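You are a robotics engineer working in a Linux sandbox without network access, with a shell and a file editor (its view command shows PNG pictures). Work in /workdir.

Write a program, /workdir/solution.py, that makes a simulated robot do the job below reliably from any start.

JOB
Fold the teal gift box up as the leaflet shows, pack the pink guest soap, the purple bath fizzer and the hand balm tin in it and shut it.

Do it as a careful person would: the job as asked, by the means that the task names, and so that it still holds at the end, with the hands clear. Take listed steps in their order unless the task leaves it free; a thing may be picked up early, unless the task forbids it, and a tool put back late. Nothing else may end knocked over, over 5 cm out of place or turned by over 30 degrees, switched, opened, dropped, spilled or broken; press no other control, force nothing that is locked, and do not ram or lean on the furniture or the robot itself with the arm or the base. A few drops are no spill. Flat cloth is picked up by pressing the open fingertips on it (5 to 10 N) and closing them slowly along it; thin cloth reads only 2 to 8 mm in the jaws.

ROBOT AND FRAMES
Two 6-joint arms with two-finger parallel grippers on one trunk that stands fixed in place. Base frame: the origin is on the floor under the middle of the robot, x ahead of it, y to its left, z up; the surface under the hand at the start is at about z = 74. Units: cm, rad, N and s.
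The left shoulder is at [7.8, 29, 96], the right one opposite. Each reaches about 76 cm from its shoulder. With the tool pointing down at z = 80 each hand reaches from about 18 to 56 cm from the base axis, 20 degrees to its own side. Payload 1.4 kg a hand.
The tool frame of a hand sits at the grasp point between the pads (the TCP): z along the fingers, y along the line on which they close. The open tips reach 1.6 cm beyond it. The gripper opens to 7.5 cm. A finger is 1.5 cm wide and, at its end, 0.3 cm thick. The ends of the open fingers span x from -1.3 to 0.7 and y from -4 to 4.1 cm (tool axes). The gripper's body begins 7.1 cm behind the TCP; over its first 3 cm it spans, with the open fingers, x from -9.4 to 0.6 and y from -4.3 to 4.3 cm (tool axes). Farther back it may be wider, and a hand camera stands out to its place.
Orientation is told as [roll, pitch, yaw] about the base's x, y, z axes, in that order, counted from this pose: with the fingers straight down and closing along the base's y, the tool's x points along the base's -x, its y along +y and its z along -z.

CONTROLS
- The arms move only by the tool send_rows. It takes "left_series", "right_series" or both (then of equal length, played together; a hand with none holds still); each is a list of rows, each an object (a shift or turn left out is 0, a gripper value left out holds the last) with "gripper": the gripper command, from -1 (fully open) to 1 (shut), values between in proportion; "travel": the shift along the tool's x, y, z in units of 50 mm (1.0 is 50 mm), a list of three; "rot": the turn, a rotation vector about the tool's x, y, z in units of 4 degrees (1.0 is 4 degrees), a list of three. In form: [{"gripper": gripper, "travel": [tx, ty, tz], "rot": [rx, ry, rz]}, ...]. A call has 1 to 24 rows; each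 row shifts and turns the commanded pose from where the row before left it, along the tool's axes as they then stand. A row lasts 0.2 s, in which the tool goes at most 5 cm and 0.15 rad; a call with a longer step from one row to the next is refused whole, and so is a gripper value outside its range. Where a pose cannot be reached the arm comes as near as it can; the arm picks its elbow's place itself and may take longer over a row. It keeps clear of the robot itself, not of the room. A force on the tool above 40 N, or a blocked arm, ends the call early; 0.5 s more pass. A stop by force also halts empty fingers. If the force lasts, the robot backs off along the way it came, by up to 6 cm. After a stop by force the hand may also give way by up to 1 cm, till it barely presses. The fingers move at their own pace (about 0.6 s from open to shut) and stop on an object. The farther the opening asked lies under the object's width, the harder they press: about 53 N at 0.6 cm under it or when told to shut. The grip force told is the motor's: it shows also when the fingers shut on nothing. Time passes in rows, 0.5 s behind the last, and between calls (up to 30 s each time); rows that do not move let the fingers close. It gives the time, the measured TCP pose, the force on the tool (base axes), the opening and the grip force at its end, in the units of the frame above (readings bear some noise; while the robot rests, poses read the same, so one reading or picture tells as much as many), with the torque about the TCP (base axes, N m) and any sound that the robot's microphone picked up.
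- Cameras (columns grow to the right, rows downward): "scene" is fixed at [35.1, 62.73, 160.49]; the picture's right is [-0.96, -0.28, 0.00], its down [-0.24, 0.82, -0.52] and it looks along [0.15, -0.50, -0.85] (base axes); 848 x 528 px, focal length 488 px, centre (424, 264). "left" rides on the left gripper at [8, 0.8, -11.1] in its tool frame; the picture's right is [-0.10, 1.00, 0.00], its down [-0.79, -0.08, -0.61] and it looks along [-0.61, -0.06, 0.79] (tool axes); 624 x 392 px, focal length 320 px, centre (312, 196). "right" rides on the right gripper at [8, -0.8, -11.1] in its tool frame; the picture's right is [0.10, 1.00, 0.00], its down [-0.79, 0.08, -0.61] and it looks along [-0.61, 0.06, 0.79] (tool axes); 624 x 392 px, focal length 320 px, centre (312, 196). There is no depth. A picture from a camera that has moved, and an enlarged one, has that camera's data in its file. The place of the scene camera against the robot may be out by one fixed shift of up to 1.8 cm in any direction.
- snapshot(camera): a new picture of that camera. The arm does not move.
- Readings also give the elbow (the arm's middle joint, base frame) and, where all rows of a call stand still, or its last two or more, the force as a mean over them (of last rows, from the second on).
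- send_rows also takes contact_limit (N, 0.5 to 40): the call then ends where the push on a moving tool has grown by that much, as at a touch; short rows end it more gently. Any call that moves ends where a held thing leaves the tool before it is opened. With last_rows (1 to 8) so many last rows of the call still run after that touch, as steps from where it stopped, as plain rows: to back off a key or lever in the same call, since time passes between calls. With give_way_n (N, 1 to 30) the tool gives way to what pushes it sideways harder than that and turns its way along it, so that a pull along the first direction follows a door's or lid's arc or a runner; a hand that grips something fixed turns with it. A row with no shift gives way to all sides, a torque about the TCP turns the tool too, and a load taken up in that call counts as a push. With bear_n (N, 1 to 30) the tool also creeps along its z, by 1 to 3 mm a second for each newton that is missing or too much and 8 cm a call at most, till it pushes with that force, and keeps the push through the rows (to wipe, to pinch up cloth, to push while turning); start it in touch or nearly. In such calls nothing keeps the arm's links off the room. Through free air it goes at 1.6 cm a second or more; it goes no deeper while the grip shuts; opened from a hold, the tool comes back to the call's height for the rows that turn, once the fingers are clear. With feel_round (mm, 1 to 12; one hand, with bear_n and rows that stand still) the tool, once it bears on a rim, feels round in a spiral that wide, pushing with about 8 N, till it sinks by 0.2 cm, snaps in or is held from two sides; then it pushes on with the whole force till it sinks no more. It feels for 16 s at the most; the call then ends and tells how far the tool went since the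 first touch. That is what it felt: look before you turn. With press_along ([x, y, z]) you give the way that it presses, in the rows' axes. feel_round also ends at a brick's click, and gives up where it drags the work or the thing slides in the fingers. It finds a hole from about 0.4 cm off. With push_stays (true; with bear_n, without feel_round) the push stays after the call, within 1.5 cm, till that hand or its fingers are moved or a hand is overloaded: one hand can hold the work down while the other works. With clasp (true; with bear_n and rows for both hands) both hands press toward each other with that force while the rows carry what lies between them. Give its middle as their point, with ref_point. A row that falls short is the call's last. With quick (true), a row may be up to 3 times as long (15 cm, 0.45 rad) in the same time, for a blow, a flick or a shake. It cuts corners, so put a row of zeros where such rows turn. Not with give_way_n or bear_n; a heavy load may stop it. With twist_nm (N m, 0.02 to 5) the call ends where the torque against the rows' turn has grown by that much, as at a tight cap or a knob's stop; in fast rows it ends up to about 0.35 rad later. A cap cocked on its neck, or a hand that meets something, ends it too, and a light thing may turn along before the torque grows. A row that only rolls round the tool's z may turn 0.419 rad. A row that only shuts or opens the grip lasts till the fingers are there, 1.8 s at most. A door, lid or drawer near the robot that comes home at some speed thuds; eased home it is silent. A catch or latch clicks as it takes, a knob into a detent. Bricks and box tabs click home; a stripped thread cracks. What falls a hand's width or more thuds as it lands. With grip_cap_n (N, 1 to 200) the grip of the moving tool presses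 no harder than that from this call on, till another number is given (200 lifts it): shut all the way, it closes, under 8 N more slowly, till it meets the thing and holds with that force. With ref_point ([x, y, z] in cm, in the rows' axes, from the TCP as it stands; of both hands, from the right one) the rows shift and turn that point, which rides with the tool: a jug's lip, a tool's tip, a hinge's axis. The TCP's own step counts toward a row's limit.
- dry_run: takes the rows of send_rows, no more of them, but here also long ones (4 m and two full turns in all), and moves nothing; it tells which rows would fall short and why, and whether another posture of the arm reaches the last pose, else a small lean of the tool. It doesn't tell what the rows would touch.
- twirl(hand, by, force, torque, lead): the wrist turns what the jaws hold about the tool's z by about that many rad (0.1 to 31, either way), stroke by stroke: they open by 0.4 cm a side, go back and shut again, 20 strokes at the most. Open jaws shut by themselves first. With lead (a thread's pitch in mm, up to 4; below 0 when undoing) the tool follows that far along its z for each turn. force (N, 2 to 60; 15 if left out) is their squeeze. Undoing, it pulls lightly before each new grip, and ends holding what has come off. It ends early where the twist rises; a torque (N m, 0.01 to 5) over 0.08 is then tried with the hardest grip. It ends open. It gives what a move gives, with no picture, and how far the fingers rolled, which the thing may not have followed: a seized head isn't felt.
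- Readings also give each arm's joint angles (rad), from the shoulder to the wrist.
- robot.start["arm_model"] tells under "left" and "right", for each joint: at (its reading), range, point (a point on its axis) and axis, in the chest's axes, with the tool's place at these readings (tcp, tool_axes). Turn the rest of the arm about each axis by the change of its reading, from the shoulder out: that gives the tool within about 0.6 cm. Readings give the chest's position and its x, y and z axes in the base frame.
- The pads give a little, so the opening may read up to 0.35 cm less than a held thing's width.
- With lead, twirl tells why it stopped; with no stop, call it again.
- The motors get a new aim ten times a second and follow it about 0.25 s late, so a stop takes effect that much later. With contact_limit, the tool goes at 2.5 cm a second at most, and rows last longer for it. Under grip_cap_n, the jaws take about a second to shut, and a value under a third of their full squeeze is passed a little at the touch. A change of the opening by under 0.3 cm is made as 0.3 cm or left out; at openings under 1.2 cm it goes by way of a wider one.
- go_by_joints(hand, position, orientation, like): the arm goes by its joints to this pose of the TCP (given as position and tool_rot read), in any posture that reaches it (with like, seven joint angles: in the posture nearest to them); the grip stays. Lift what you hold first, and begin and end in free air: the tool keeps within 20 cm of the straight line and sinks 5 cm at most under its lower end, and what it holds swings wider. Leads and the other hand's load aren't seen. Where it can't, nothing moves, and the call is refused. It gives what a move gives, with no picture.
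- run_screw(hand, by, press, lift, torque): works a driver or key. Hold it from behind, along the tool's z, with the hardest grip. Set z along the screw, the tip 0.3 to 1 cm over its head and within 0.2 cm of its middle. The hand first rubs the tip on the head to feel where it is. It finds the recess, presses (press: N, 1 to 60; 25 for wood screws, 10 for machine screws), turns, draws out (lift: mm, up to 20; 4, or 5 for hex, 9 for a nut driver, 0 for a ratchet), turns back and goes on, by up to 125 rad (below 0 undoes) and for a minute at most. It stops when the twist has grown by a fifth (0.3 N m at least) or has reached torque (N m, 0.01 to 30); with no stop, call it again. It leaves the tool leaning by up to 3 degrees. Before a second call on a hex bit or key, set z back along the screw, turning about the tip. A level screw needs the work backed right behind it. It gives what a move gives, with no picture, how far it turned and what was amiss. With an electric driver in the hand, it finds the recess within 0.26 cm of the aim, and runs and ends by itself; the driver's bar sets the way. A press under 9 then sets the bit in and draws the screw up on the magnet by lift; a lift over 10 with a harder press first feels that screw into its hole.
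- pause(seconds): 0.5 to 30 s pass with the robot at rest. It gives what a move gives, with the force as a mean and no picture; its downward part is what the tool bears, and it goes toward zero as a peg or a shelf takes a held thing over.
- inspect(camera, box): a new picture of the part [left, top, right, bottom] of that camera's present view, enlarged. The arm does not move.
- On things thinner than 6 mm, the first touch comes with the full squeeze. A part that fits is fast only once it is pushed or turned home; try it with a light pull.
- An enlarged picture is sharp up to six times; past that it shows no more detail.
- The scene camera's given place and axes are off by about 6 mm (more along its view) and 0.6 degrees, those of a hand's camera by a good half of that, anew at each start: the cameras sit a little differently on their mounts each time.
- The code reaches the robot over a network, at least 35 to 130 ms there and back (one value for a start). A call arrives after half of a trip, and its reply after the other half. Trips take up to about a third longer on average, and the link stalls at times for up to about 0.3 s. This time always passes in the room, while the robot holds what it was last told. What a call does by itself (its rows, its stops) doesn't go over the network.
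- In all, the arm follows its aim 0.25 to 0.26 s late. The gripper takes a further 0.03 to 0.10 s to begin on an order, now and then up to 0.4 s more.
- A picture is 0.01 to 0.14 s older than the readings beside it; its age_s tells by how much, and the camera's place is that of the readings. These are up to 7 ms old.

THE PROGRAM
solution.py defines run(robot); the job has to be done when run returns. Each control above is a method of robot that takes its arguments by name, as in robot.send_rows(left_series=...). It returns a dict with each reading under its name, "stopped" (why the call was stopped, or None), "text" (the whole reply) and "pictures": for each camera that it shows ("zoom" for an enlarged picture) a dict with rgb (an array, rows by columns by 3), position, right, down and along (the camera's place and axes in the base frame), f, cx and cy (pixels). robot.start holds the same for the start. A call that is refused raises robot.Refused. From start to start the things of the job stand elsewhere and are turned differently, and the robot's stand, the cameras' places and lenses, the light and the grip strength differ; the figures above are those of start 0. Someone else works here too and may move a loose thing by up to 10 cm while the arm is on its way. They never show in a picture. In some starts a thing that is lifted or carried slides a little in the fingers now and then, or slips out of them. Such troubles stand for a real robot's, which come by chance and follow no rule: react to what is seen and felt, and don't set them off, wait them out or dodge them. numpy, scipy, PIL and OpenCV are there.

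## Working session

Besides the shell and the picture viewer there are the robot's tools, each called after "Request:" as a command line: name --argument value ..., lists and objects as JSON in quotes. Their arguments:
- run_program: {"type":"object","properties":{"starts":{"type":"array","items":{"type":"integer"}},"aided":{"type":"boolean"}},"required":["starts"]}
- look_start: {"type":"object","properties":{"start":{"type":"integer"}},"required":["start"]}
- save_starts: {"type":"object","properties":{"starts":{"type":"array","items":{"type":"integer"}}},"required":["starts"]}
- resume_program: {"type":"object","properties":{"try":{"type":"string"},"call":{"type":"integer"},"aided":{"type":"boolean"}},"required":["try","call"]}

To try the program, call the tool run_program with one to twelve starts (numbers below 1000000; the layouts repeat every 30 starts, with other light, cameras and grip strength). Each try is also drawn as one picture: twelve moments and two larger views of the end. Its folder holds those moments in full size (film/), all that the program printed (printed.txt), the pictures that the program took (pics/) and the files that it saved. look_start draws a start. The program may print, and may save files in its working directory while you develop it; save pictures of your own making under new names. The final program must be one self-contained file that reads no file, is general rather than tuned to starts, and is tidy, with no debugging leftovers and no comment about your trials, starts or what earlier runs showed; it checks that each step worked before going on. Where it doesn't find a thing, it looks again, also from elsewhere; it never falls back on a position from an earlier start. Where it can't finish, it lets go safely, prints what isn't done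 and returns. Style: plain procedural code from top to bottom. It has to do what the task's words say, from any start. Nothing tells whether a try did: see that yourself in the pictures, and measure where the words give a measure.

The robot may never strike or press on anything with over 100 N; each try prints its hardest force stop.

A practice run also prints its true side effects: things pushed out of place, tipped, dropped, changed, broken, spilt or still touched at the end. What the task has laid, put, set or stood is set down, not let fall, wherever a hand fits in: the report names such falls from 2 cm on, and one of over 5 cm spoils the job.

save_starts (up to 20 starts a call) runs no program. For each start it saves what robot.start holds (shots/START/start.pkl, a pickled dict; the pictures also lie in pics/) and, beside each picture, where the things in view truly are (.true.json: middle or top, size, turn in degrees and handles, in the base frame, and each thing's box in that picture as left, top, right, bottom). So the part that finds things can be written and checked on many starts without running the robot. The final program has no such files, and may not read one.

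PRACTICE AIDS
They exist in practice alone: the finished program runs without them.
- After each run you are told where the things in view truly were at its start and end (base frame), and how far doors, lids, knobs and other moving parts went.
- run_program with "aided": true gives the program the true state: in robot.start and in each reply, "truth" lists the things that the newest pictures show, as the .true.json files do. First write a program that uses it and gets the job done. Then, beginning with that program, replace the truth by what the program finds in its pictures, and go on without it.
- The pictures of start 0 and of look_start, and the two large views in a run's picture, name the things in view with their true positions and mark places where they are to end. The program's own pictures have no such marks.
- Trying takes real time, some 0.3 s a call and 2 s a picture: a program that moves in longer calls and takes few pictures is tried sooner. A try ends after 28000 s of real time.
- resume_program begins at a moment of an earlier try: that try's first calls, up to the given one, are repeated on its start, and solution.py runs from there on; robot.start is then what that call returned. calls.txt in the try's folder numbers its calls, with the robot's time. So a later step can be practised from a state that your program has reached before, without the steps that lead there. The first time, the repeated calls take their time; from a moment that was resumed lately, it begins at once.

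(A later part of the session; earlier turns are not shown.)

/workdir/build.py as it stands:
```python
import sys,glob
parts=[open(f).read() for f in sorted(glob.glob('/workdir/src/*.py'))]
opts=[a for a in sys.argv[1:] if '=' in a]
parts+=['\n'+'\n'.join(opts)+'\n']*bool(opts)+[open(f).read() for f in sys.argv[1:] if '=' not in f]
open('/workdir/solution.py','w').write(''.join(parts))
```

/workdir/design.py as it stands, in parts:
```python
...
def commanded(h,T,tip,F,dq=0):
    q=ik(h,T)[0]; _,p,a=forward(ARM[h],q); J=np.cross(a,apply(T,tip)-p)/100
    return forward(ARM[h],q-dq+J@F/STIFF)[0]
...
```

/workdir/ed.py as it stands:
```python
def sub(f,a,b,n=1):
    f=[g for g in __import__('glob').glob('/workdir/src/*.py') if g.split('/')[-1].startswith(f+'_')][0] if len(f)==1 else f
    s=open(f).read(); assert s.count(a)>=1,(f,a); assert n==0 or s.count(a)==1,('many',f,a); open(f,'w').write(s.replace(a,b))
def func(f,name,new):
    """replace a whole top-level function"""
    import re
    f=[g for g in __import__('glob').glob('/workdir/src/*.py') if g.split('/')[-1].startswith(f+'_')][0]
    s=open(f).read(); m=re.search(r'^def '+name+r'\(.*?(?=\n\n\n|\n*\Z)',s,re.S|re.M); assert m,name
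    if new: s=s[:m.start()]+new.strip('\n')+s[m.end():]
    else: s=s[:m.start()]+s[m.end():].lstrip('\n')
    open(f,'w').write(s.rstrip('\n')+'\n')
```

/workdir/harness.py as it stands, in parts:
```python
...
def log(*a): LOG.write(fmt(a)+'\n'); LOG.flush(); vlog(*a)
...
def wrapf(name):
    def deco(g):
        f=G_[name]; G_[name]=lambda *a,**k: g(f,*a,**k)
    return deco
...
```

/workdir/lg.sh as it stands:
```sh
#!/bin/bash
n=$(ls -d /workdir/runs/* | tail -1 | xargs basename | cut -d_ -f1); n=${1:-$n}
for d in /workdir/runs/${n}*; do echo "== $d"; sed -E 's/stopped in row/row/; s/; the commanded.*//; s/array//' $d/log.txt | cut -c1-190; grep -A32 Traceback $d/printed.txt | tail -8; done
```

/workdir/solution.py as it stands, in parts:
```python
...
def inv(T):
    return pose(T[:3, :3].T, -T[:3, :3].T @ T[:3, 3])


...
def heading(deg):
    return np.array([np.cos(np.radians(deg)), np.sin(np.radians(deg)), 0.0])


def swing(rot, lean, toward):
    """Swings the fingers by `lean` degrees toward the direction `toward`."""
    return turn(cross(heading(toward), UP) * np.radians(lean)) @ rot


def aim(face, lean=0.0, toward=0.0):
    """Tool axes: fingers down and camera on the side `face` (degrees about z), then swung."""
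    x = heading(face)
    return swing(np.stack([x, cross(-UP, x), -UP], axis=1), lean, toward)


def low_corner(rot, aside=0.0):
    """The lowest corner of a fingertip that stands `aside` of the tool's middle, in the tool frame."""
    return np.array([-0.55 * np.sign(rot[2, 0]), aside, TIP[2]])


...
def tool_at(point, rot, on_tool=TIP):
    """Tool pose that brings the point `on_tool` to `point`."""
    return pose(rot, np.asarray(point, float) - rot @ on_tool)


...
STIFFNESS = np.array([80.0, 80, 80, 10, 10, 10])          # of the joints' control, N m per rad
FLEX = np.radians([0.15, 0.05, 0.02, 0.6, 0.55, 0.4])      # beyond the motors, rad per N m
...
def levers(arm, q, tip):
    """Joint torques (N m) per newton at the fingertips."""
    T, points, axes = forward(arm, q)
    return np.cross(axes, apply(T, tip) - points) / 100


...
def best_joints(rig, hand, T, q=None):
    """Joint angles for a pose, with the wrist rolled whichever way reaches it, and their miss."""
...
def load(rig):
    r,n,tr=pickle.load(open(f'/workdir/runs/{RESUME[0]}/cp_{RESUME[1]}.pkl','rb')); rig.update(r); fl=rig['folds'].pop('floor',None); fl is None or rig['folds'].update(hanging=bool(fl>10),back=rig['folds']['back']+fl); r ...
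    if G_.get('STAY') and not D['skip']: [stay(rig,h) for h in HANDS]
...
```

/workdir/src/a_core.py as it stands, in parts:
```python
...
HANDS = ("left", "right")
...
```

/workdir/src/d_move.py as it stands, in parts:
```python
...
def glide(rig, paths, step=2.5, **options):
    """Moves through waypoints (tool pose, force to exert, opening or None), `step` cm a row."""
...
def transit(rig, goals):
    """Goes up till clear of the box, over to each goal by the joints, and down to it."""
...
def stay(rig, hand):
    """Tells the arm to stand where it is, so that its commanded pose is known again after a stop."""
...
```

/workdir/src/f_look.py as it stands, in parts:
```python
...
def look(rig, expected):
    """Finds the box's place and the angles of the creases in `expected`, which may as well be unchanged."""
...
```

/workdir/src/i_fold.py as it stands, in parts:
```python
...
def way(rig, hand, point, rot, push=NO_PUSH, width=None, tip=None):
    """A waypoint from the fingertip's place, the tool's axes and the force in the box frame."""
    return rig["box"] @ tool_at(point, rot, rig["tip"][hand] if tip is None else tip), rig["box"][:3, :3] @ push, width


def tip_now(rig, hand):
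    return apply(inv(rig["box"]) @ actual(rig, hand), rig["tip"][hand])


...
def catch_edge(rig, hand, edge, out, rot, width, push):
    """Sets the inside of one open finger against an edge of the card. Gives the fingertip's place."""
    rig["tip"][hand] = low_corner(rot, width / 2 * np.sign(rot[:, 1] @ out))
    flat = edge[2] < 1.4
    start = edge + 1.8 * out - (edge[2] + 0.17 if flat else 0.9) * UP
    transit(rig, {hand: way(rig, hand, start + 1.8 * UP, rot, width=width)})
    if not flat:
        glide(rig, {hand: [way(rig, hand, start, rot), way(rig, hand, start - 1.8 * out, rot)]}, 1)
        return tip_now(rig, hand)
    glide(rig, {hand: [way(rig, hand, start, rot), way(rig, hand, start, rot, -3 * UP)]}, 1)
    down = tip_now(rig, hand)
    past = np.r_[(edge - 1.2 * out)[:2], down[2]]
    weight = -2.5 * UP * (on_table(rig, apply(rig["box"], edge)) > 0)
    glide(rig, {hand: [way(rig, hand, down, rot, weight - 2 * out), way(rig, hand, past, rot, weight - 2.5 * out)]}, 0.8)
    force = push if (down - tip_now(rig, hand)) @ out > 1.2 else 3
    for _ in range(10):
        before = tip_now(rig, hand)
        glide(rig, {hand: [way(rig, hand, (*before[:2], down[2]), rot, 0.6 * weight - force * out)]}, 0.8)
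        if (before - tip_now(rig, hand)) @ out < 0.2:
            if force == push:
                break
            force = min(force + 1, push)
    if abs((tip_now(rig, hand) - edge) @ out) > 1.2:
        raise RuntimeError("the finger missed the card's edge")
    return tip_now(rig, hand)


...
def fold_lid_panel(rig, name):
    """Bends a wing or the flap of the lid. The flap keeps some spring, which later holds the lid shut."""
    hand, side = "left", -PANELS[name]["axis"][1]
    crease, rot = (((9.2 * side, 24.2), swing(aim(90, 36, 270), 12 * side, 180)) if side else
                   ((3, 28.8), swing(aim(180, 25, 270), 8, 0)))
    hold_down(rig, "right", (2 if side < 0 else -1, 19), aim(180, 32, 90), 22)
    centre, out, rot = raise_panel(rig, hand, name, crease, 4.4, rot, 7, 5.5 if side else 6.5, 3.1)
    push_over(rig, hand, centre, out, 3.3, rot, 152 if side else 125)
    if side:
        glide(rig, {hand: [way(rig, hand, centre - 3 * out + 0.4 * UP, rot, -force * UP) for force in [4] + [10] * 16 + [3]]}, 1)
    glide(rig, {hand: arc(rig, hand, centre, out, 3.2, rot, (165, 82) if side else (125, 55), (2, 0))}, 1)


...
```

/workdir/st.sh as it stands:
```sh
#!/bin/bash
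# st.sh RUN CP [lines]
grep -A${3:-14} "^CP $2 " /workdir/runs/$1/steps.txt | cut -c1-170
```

```bash
cd /workdir; cat > /tmp/p1.py <<'E'
import pickle,numpy as np,os,sys
sys.path.insert(0,'/workdir'); os.makedirs('/tmp/t',exist_ok=True); os.chdir('/tmp/t')
import solution as S
from solution import *
print=S._print
np.set_printoptions(precision=2)
def kap(rig,hand,pt,out,rot,w):
    tip=low_corner(rot,w/2*np.sign(rot[:,1]@out)); T=rig['box']@tool_at(pt,rot,tip); q,m=best_joints(rig,hand,T)
    L=levers(rig['arm'][hand],q,tip); C=100*L.T@np.diag(1/STIFFNESS+FLEX)@L; R=rig['box'][:3,:3]; C=R.T@C@R; K=np.linalg.inv(C); d=-out
    return f"m{m:.1f} kxx {d@K@d:.2f} kzx {K[2]@d:.2f} kzz {K[2,2]:.1f} Cxx {d@C@d:.2f} Czx {C[2]@d:.2f} Czz {C[2,2]:.2f}"
rig=pickle.load(open('/workdir/runs/070_start37/cp_5.5.pkl','rb'))[0]
for side in (36,25,15):
  for lean in (12,8,5,0):
    print('wing-',side,lean,kap(rig,'left',(-15,24.2,0),heading(180),swing(aim(90,side,270),-lean,180),7))
print('wing+',kap(rig,'left',(15,24.2,0),heading(0),swing(aim(90,36,270),12,180),7))
for lean in (25,15,8): print('flap',lean,kap(rig,'left',(3,34.5,0),heading(90),swing(aim(180,lean,270),8,0),7))
rig=pickle.load(open('/workdir/runs/068_start37/cp_2.3.pkl','rb'))[0]
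for lean in (15,10): print('side-',lean,kap(rig,'right',(-16,-3,0),heading(180),swing(aim(270,30,90),lean,0),4))
E
python3 /tmp/p1.py
```

```text
wing- 36 12 m0.0 kxx 1.54 kzx -3.38 kzz 18.2 Cxx 1.10 Czx 0.19 Czz 0.14
wing- 36 8 m0.0 kxx 1.18 kzx -2.02 kzz 15.2 Cxx 1.10 Czx 0.14 Czz 0.13
wing- 36 5 m0.0 kxx 1.04 kzx -1.25 kzz 13.3 Cxx 1.09 Czx 0.10 Czz 0.13
wing- 36 0 m0.0 kxx 0.94 kzx -0.31 kzz 10.9 Cxx 1.07 Czx 0.03 Czz 0.14
wing- 25 12 m0.0 kxx 1.65 kzx -3.81 kzz 19.7 Cxx 1.12 Czx 0.23 Czz 0.12
wing- 25 8 m0.0 kxx 1.22 kzx -2.25 kzz 16.2 Cxx 1.12 Czx 0.17 Czz 0.11
wing- 25 5 m0.0 kxx 1.04 kzx -1.39 kzz 14.2 Cxx 1.12 Czx 0.13 Czz 0.10
wing- 25 0 m0.0 kxx 0.93 kzx -0.35 kzz 11.6 Cxx 1.10 Czx 0.05 Czz 0.11
wing- 15 12 m0.0 kxx 1.70 kzx -3.57 kzz 18.2 Cxx 1.07 Czx 0.22 Czz 0.10
wing- 15 8 m0.0 kxx 1.29 kzx -2.14 kzz 15.2 Cxx 1.08 Czx 0.17 Czz 0.09
wing- 15 5 m0.0 kxx 1.11 kzx -1.34 kzz 13.4 Cxx 1.08 Czx 0.12 Czz 0.09
wing- 15 0 m0.0 kxx 0.98 kzx -0.34 kzz 11.1 Cxx 1.08 Czx 0.04 Czz 0.09
wing+ m0.7 kxx 1.28 kzx 0.68 kzz 2.6 Cxx 0.91 Czx -0.24 Czz 0.47
flap 25 m0.0 kxx 1.63 kzx -0.54 kzz 4.1 Cxx 0.65 Czx 0.07 Czz 0.27
flap 15 m0.0 kxx 1.54 kzx -0.16 kzz 4.4 Cxx 0.66 Czx 0.01 Czz 0.25
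flap 8 m0.0 kxx 1.54 kzx 0.14 kzz 4.5 Cxx 0.65 Czx -0.02 Czz 0.25
side- 15 m0.0 kxx 2.18 kzx -3.06 kzz 9.4 Cxx 0.89 Czx 0.36 Czz 0.35
side- 10 m0.0 kxx 1.71 kzx -2.15 kzz 8.2 Cxx 0.92 Czx 0.31 Czz 0.32
```

```bash
cd /workdir; cat > /tmp/e1.py <<'E'
from ed import *
sub('i','''    force = push if (down - tip_now(rig, hand)) @ out > 1.2 else 3
    for _ in range(10):
        before = tip_now(rig, hand)
        glide(rig, {hand: [way(rig, hand, (*before[:2], down[2]), rot, 0.6 * weight - force * out)]}, 0.8)
        if (before - tip_now(rig, hand)) @ out < 0.2:
            if force == push:
                break
            force = min(force + 1, push)
''','''    stuck = (down - tip_now(rig, hand)) @ out < 1
    for force in (3, 3.5, -1.5, push) if stuck else (push,):
        glide(rig, {hand: [way(rig, hand, (*tip_now(rig, hand)[:2], down[2]), rot, 0.6 * weight - force * out)]}, 0.8)
''')
sub('i','swing(aim(90, 36, 270), 12 * side, 180)','swing(aim(90, 36, 270), 12 if side > 0 else -7, 180)')
E
PYTHONPATH=. python3 /tmp/e1.py
cat > exp.py <<'E'

@wrapf('carry_out')
def _(f,rig,what,*a,**k):
    if what=='the front wall':
        D['k']+=1; D['skip']=0; load(rig); rig['robot'].n=246; rig['reply']=rig['robot'].start
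        [stay(rig,h) for h in HANDS]
        look(rig,{'front':90,'top':88,'inner':92})
    f(rig,what,*a,**k)
E
python3 build.py "RESUME=('068_start48','4.2')" harness.py exp.py
```

```text
(no output)
```

Request:
resume_program --try "068_start48" --call 246 --aided true

```text
start 48: the program ran to its end; ended at 900 s after 198 calls; force stops 0; side effects: none; picture: runs/071_start48/film.png
truly, at the start (base frame, cm): teal gift box middle [41.6, 11.6, 74.1], turned 17.0 degrees; pink guest soap middle [29.4, -14.4, 75.2], turned -113.0 degrees; teal gift box inside top [41.5, 11.8, 74.3], turned 17.0 degrees; purple bath fizzer middle [48.6, -14.2, 75.1], turned 37.0 degrees; hand balm tin middle [52.4, -26.2, 75.0], turned 71.0 degrees; teal gift box left side middle [29.8, 8.0, 74.1], turned to 0.0 degrees (shut 90.0, open 0.0); teal gift box left back ear middle [26.7, 18.3, 74.1], turned to 0.0 degrees (shut 90.0, open 0.0); teal gift box left front ear middle [32.9, -2.3, 74.1], turned to -0.0 degrees (shut 90.0, open 0.0); teal gift box back wall middle [38.4, 22.0, 74.1], turned to -0.0 degrees (shut 90.0, open 0.0); teal gift box front wall middle [44.7, 1.2, 74.1], turned to -0.0 degrees (shut 90.0, open 0.0); teal gift box left lid wing middle [24.5, 28.9, 74.1], turned to 0.0 degrees (shut 90.0, open 0.0); teal gift box wall top middle [45.6, -1.6, 74.1], turned to -0.0 degrees (shut 90.0, open 0.0); teal gift box inner wall middle [46.4, -4.4, 74.1], turned to -0.0 degrees (shut 90.0, open 0.0); teal gift box lid middle [35.4, 31.8, 74.1], turned to 0.0 degrees (shut 90.0, open 0.0); teal gift box right side middle [53.3, 15.2, 74.1], turned to 0.0 degrees (shut 90.0, open 0.0); teal gift box right back ear middle [50.2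, 25.5, 74.1], turned to 0.0 degrees (shut 90.0, open 0.0)
truly, at the end (base frame, cm): teal gift box left lid wing middle [32.9, -5.8, 77.1], turned to 98.3 degrees (shut 90.0, open 0.0); teal gift box left side middle [32.2, -6.3, 76.8], turned to 89.7 degrees (shut 90.0, open 0.0); teal gift box lid middle [41.8, -5.3, 79.1], turned to 94.6 degrees (shut 90.0, open 0.0); teal gift box left back ear middle [34.8, 1.6, 76.8], turned to 89.7 degrees (shut 90.0, open 0.0); teal gift box wall top middle [42.1, -13.8, 79.5], turned to 85.5 degrees (shut 90.0, open 0.0); teal gift box inner wall middle [42.1, -13.5, 76.9], turned to 93.7 degrees (shut 90.0, open 0.0); teal gift box lid flap middle [42.1, -13.0, 76.6], turned to 85.2 degrees (shut 90.0, open 0.0); teal gift box front wall middle [42.1, -14.2, 76.8], turned to 89.5 degrees (shut 90.0, open 0.0); teal gift box back wall middle [41.6, 2.3, 76.8], turned to 87.8 degrees (shut 90.0, open 0.0); teal gift box right side middle [51.5, -5.7, 76.8], turned to 89.7 degrees (shut 90.0, open 0.0)
truly, parts that move: teal gift box left side turns from 90 (shut) to 0 (open) degrees: 0 at the start, 0 to 90.3 on the way, 89.7 at the end; teal gift box left back ear turns from 90 (shut) to 0 (open) degrees: 0 at the start, 0 to 90.1 on the way, 89.7 at the end; teal gift box left front ear turns from 90 (shut) to 0 (open) degrees: -0 at the start, -0 to 103.1 on the way, 89.6 at the end; teal gift box back wall turns from 90 (shut) to 0 (open) degrees: -0 at the start, -1.4 to 90.5 on the way, 87.8 at the end; teal gift box front wall turns from 90 (shut) to 0 (open) degrees: -0 at the start, -0 to 90.8 on the way, 89.5 at the end; teal gift box left lid wing turns from 90 (shut) to 0 (open) degrees: 0 at the start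, 0 to 171.9 on the way, 98.3 at the end; teal gift box wall top turns from 90 (shut) to 0 (open) degrees: -0 at the start, -0 to 98.1 on the way, 85.5 at the end; teal gift box inner wall turns from 90 (shut) to 0 (open) degrees: -0 at the start, -0 to 110.6 on the way, 93.7 at the end
The box is folded, packed and shut.
```

```bash
cd /workdir; ./lg.sh; ./st.sh 071_start48 4.3 24
```

```text
== /workdir/runs/071_start48
 look251 [39.3 -6.8] -8 ag0.96 err[0.1 -0.] 0.0 front=48/50 top=66/54 inner=48/59
CP 4.3 call 251 t506 the front wall
 SOUND 534.2 heard: click, click
 look274 [38.7 -7.1] -8 ag0.95 err[0.1 -0.] 0.0 front=90/90 top=107/88 inner=90/91
CP 5.0 call 274 t551 fold_lid
CP 5.1 call 274 t551 starting a crease of the lid
 look285 [38.6 -7.2] -8 ag0.96 err[0. -0.2] -0.3
CP 5.2 call 285 t578 starting a crease of the lid
 look296 [38.5 -7.2] -9 ag0.96 err[-0. -0.2] -0.6
CP 5.3 call 296 t606 starting a crease of the lid
 look307 [38.4 -7.2] -9 ag0.96 err[0.1 -0.1] 0.4
CP 5.4 call 307 t634 the back wall
 look316 [38.4 -7.2] -9 ag0.96 err[0.1 -0.2] 0.4 back=28/28
CP 5.5 call 316 t661 a wing
 look334 [38.3 -7.3] -9 ag0.96 err[-0. -0.2] 0.4 wing-=100/99
CP 5.6 call 334 t697 a wing
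 look343 [39.7 -7.4] 6 ag0.96 err[-0. -0.2] -0.5
 look360 [39.7 -7.5] 6 ag0.96 err[-0. -0.2] -0.5 wing+=103/100
CP 5.7 call 360 t750 the flap
 look373 [39.8 -7.] 6 ag0.95 err[-0. -0.1] 0.1 flap=65/61
 look382 [41.2 -6.1] 3 ag0.95 err[-0.1 -0.1] -0.2
CP 6.0 call 382 t794 pack
 thing386 soap (([35.7, -37.8]), -1, 9327) err [-0.6 -0.3 -1.]
 thing396 fizzer (([46. , -38.1]), 0, 4475) err [-0.4 -0.4 -0.]
 thing406 tin (([53.8, -37.9]), 0, 4333) err [-0.3 -0.3 -0.]
 look417 [41.3 -6.1] 3 ag0.92 err[-0. -0.2] -0.2
CP 7.0 call 417 t860 shut
CP 7.1 call 417 t860 the lid
 look444 [41.2 -5.5] 3 ag0.90 err[0. -0.1] -0.2 back=90/88 lid=92/95 flap=60/85
!! The box is folded, packed and shut.
END wall 628 cpu 9
CP 4.3 call 251 t506 the front wall
 513 hold_down:8 L[1.7 2. 0.4] F[1.4 -0.9 -22.8] box[-0.1 0.] -0 t0 side-=88 be-=82 fe-=85 front=50 top=54 inner=59 side+=85 be+=80 fe+=84
 521 straddle_front:6 R[-2.6 -10. 4.2] F[-0.2 4.9 -1.3] box[-0.2 0.2] -1 t0 fe-=94 front=91 fe+=94
 523 retreat:2 L[1.4 9.5 9.2] F[-0.3 0.9 1.7] box[0.1 3.6] -0 t0 fe-=89 front=82 fe+=88
 525 roll_front:12 R[-4. -5.8 0.4] F[-0.3 -1.5 -1.] box[-1.2 -0.3] 1 t0 front=88 top=75 inner=80 side+=89
 526 roll_front:12 R[-4.2 -6.8 0.1] F[0.3 -0.3 -2.1] box[-1.3 -1.] 1 t0 inner=85
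 527 roll_front:12 R[-4. -7. 0.1] F[0.5 -0.1 1.7] box[-1.1 -0.6] 1 t0 inner=90
 528 roll_front:12 R[-2.9 -6.2 1.] F[0.2 0.1 2.] box[-0. 0.] -0 t2 
 529 roll_front:17 R[-3.2 -7.9 0.9] F[0.2 0.1 0.8] box[-0.3 0.1] -0 t0 front=90 top=72 inner=108
 grip right 0.85
 531 fold_front:14 R[-3.6 -8.2 0.2] F[-0.4 -0.4 -1.4] box[-0.7 -0.3] -0 t0 
 533 fold_front:14 R[-3.6 -8.2 0.2] F[0.4 0.2 -12.6] box[-0.7 -0.3] -0 t0 top=74 inner=106
 SOUND 534.2 heard: click, click
 534 fold_front:14 R[-3.7 -8.1 0.1] F[0.3 0.1 -15.7] box[-0.7 -0.3] -0 t0 top=80 inner=100
 535 fold_front:17 R[-3.7 -8.2 0.1] F[-0. 0. -0.1] box[-0.7 -0.3] -0 t0 
 537 let_go:2 R[-4.7 -8.3 3.8] F[-0.1 -0.1 1.2] box[-0.7 -0.3] -0 t0 
 544 press_top:5 R[-0.2 -8. 5.5] F[-0. 0. -21.3] box[-0.7 -0.3] -0 t0 top=88 inner=92
 546 press_top:6 R[-0. -8. 8.7] F[-0.1 0.3 1.7] box[-0.7 -0.3] -0 t0 
 look274 [38.7 -7.1] -8 ag0.95 err[0.1 -0.] 0.0 front=90/90 top=107/88 inner=90/91
CP 5.0 call 274 t551 fold_lid
CP 5.1 call 274 t551 starting a crease of the lid
 558 hold_down:8 L[11.1 24. 0.4] F[1.4 -0.3 -15.8] box[-0.1 0.] -0 t0 
 564 pinch:3 R[-10. 5.8 3.7] F[0.4 1.5 -2.] box[-0.1 0.] -0 t0 
 grip right 0.23
 571 break_crease:6 R[-9.6 6. 3.9] F[0.8 2.3 -3.5] box[-0.1 0.] -0 t0 side-=89
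```

```bash
cd /workdir; cat > /tmp/e1.py <<'E'
from ed import *
func('i','straddle_front','''
def straddle_front(rig):
    """Raises a front wall that has sprung back with its top bent: one finger behind it, the other over the inner wall."""
    hand, tilted, level = "right", swing(aim(180, 20, 90), 8, 0), aim(180, 14, 0)
    path = [way(rig, hand, (-2.4, v, z), rot, np.array([0, push, -press]), width, low_corner(rot, -width / 2))
            for v, z, rot, push, press, width in ((-13.5, 6, tilted, 0, 0, 7.5), (-13, 3, tilted, 0, 0, 7.5), (-11, 3, tilted, 0, 0, 7.5),
                                                  (-8.3, 4.4, tilted, 5.5, 0, 7.5), (-8.3, 4.4, tilted, 5.5, 0, 3.7),
                                                  (-8.3, 4.4, level, 5.5, 3, 3.7), (-8.3, 3.4, level, 1.5, 6, 3.7))]
    rig["tip"][hand] = low_corner(tilted, -3.75)
    transit(rig, {hand: path[0]})
    glide(rig, {hand: path[1:]}, 0.7)
''')
E
PYTHONPATH=. python3 /tmp/e1.py; python3 build.py harness.py
cat > sm.sh <<'E'
#!/bin/bash
# short summary of a run: troubles, misses, big look errors
n=$(ls -d /workdir/runs/* | tail -1 | xargs basename | cut -d_ -f1); n=${1:-$n}
python3 - $n <<'P'
import sys,glob,re,os
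for d in sorted(glob.glob(f'/workdir/runs/{sys.argv[1]}*')):
    print('==',d.split('/')[-1]); cp='0'; vals=[]; ags=[]
    if not os.path.exists(d+'/log.txt'): print(open(d+'/printed.txt').read()); continue
    L=open(d+'/log.txt').read().split('\n')
    for l in L:
        if l.startswith('CP'): cp=l.split()[1]+'@'+l.split()[3]
        elif l.startswith('box'): print(' ',l.split(' dq')[0])
        elif l.startswith('!!') or 'MISS' in l or 'FAILED' in l or ('STOP' in l and not(cp[:3]=='4.2' and 'left the' in l)) or ('SOUND' in l and 'click' not in l): print('  ',cp,re.sub(r'; the commanded.*','',l)[:150])
        m=re.match(r' look(\d+) .*ag([\d.]+)(?: err\[(\S+) (\S+)\] (\S+))?(.*)',l)
        if m:
            ags.append(float(m[2]))
            if m[3] and (abs(float(m[3]))>1 or abs(float(m[4]))>1 or abs(float(m[5]))>3): print('  ',cp,l[:120])
            vals+=[v for v in m[6].split() if not v.startswith(('top','inner')) and not(cp[0]=='2' and v[:2] in('fe','be'))]
    print('   strokes',sum('stroke' in l for l in L),'agmin',min(ags,default=0),' '.join(vals))
    if 'Traceback' in open(d+'/printed.txt').read(): print(open(d+'/printed.txt').read()[-600:])
P
E
chmod +x sm.sh
```

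```text
(no output)
```

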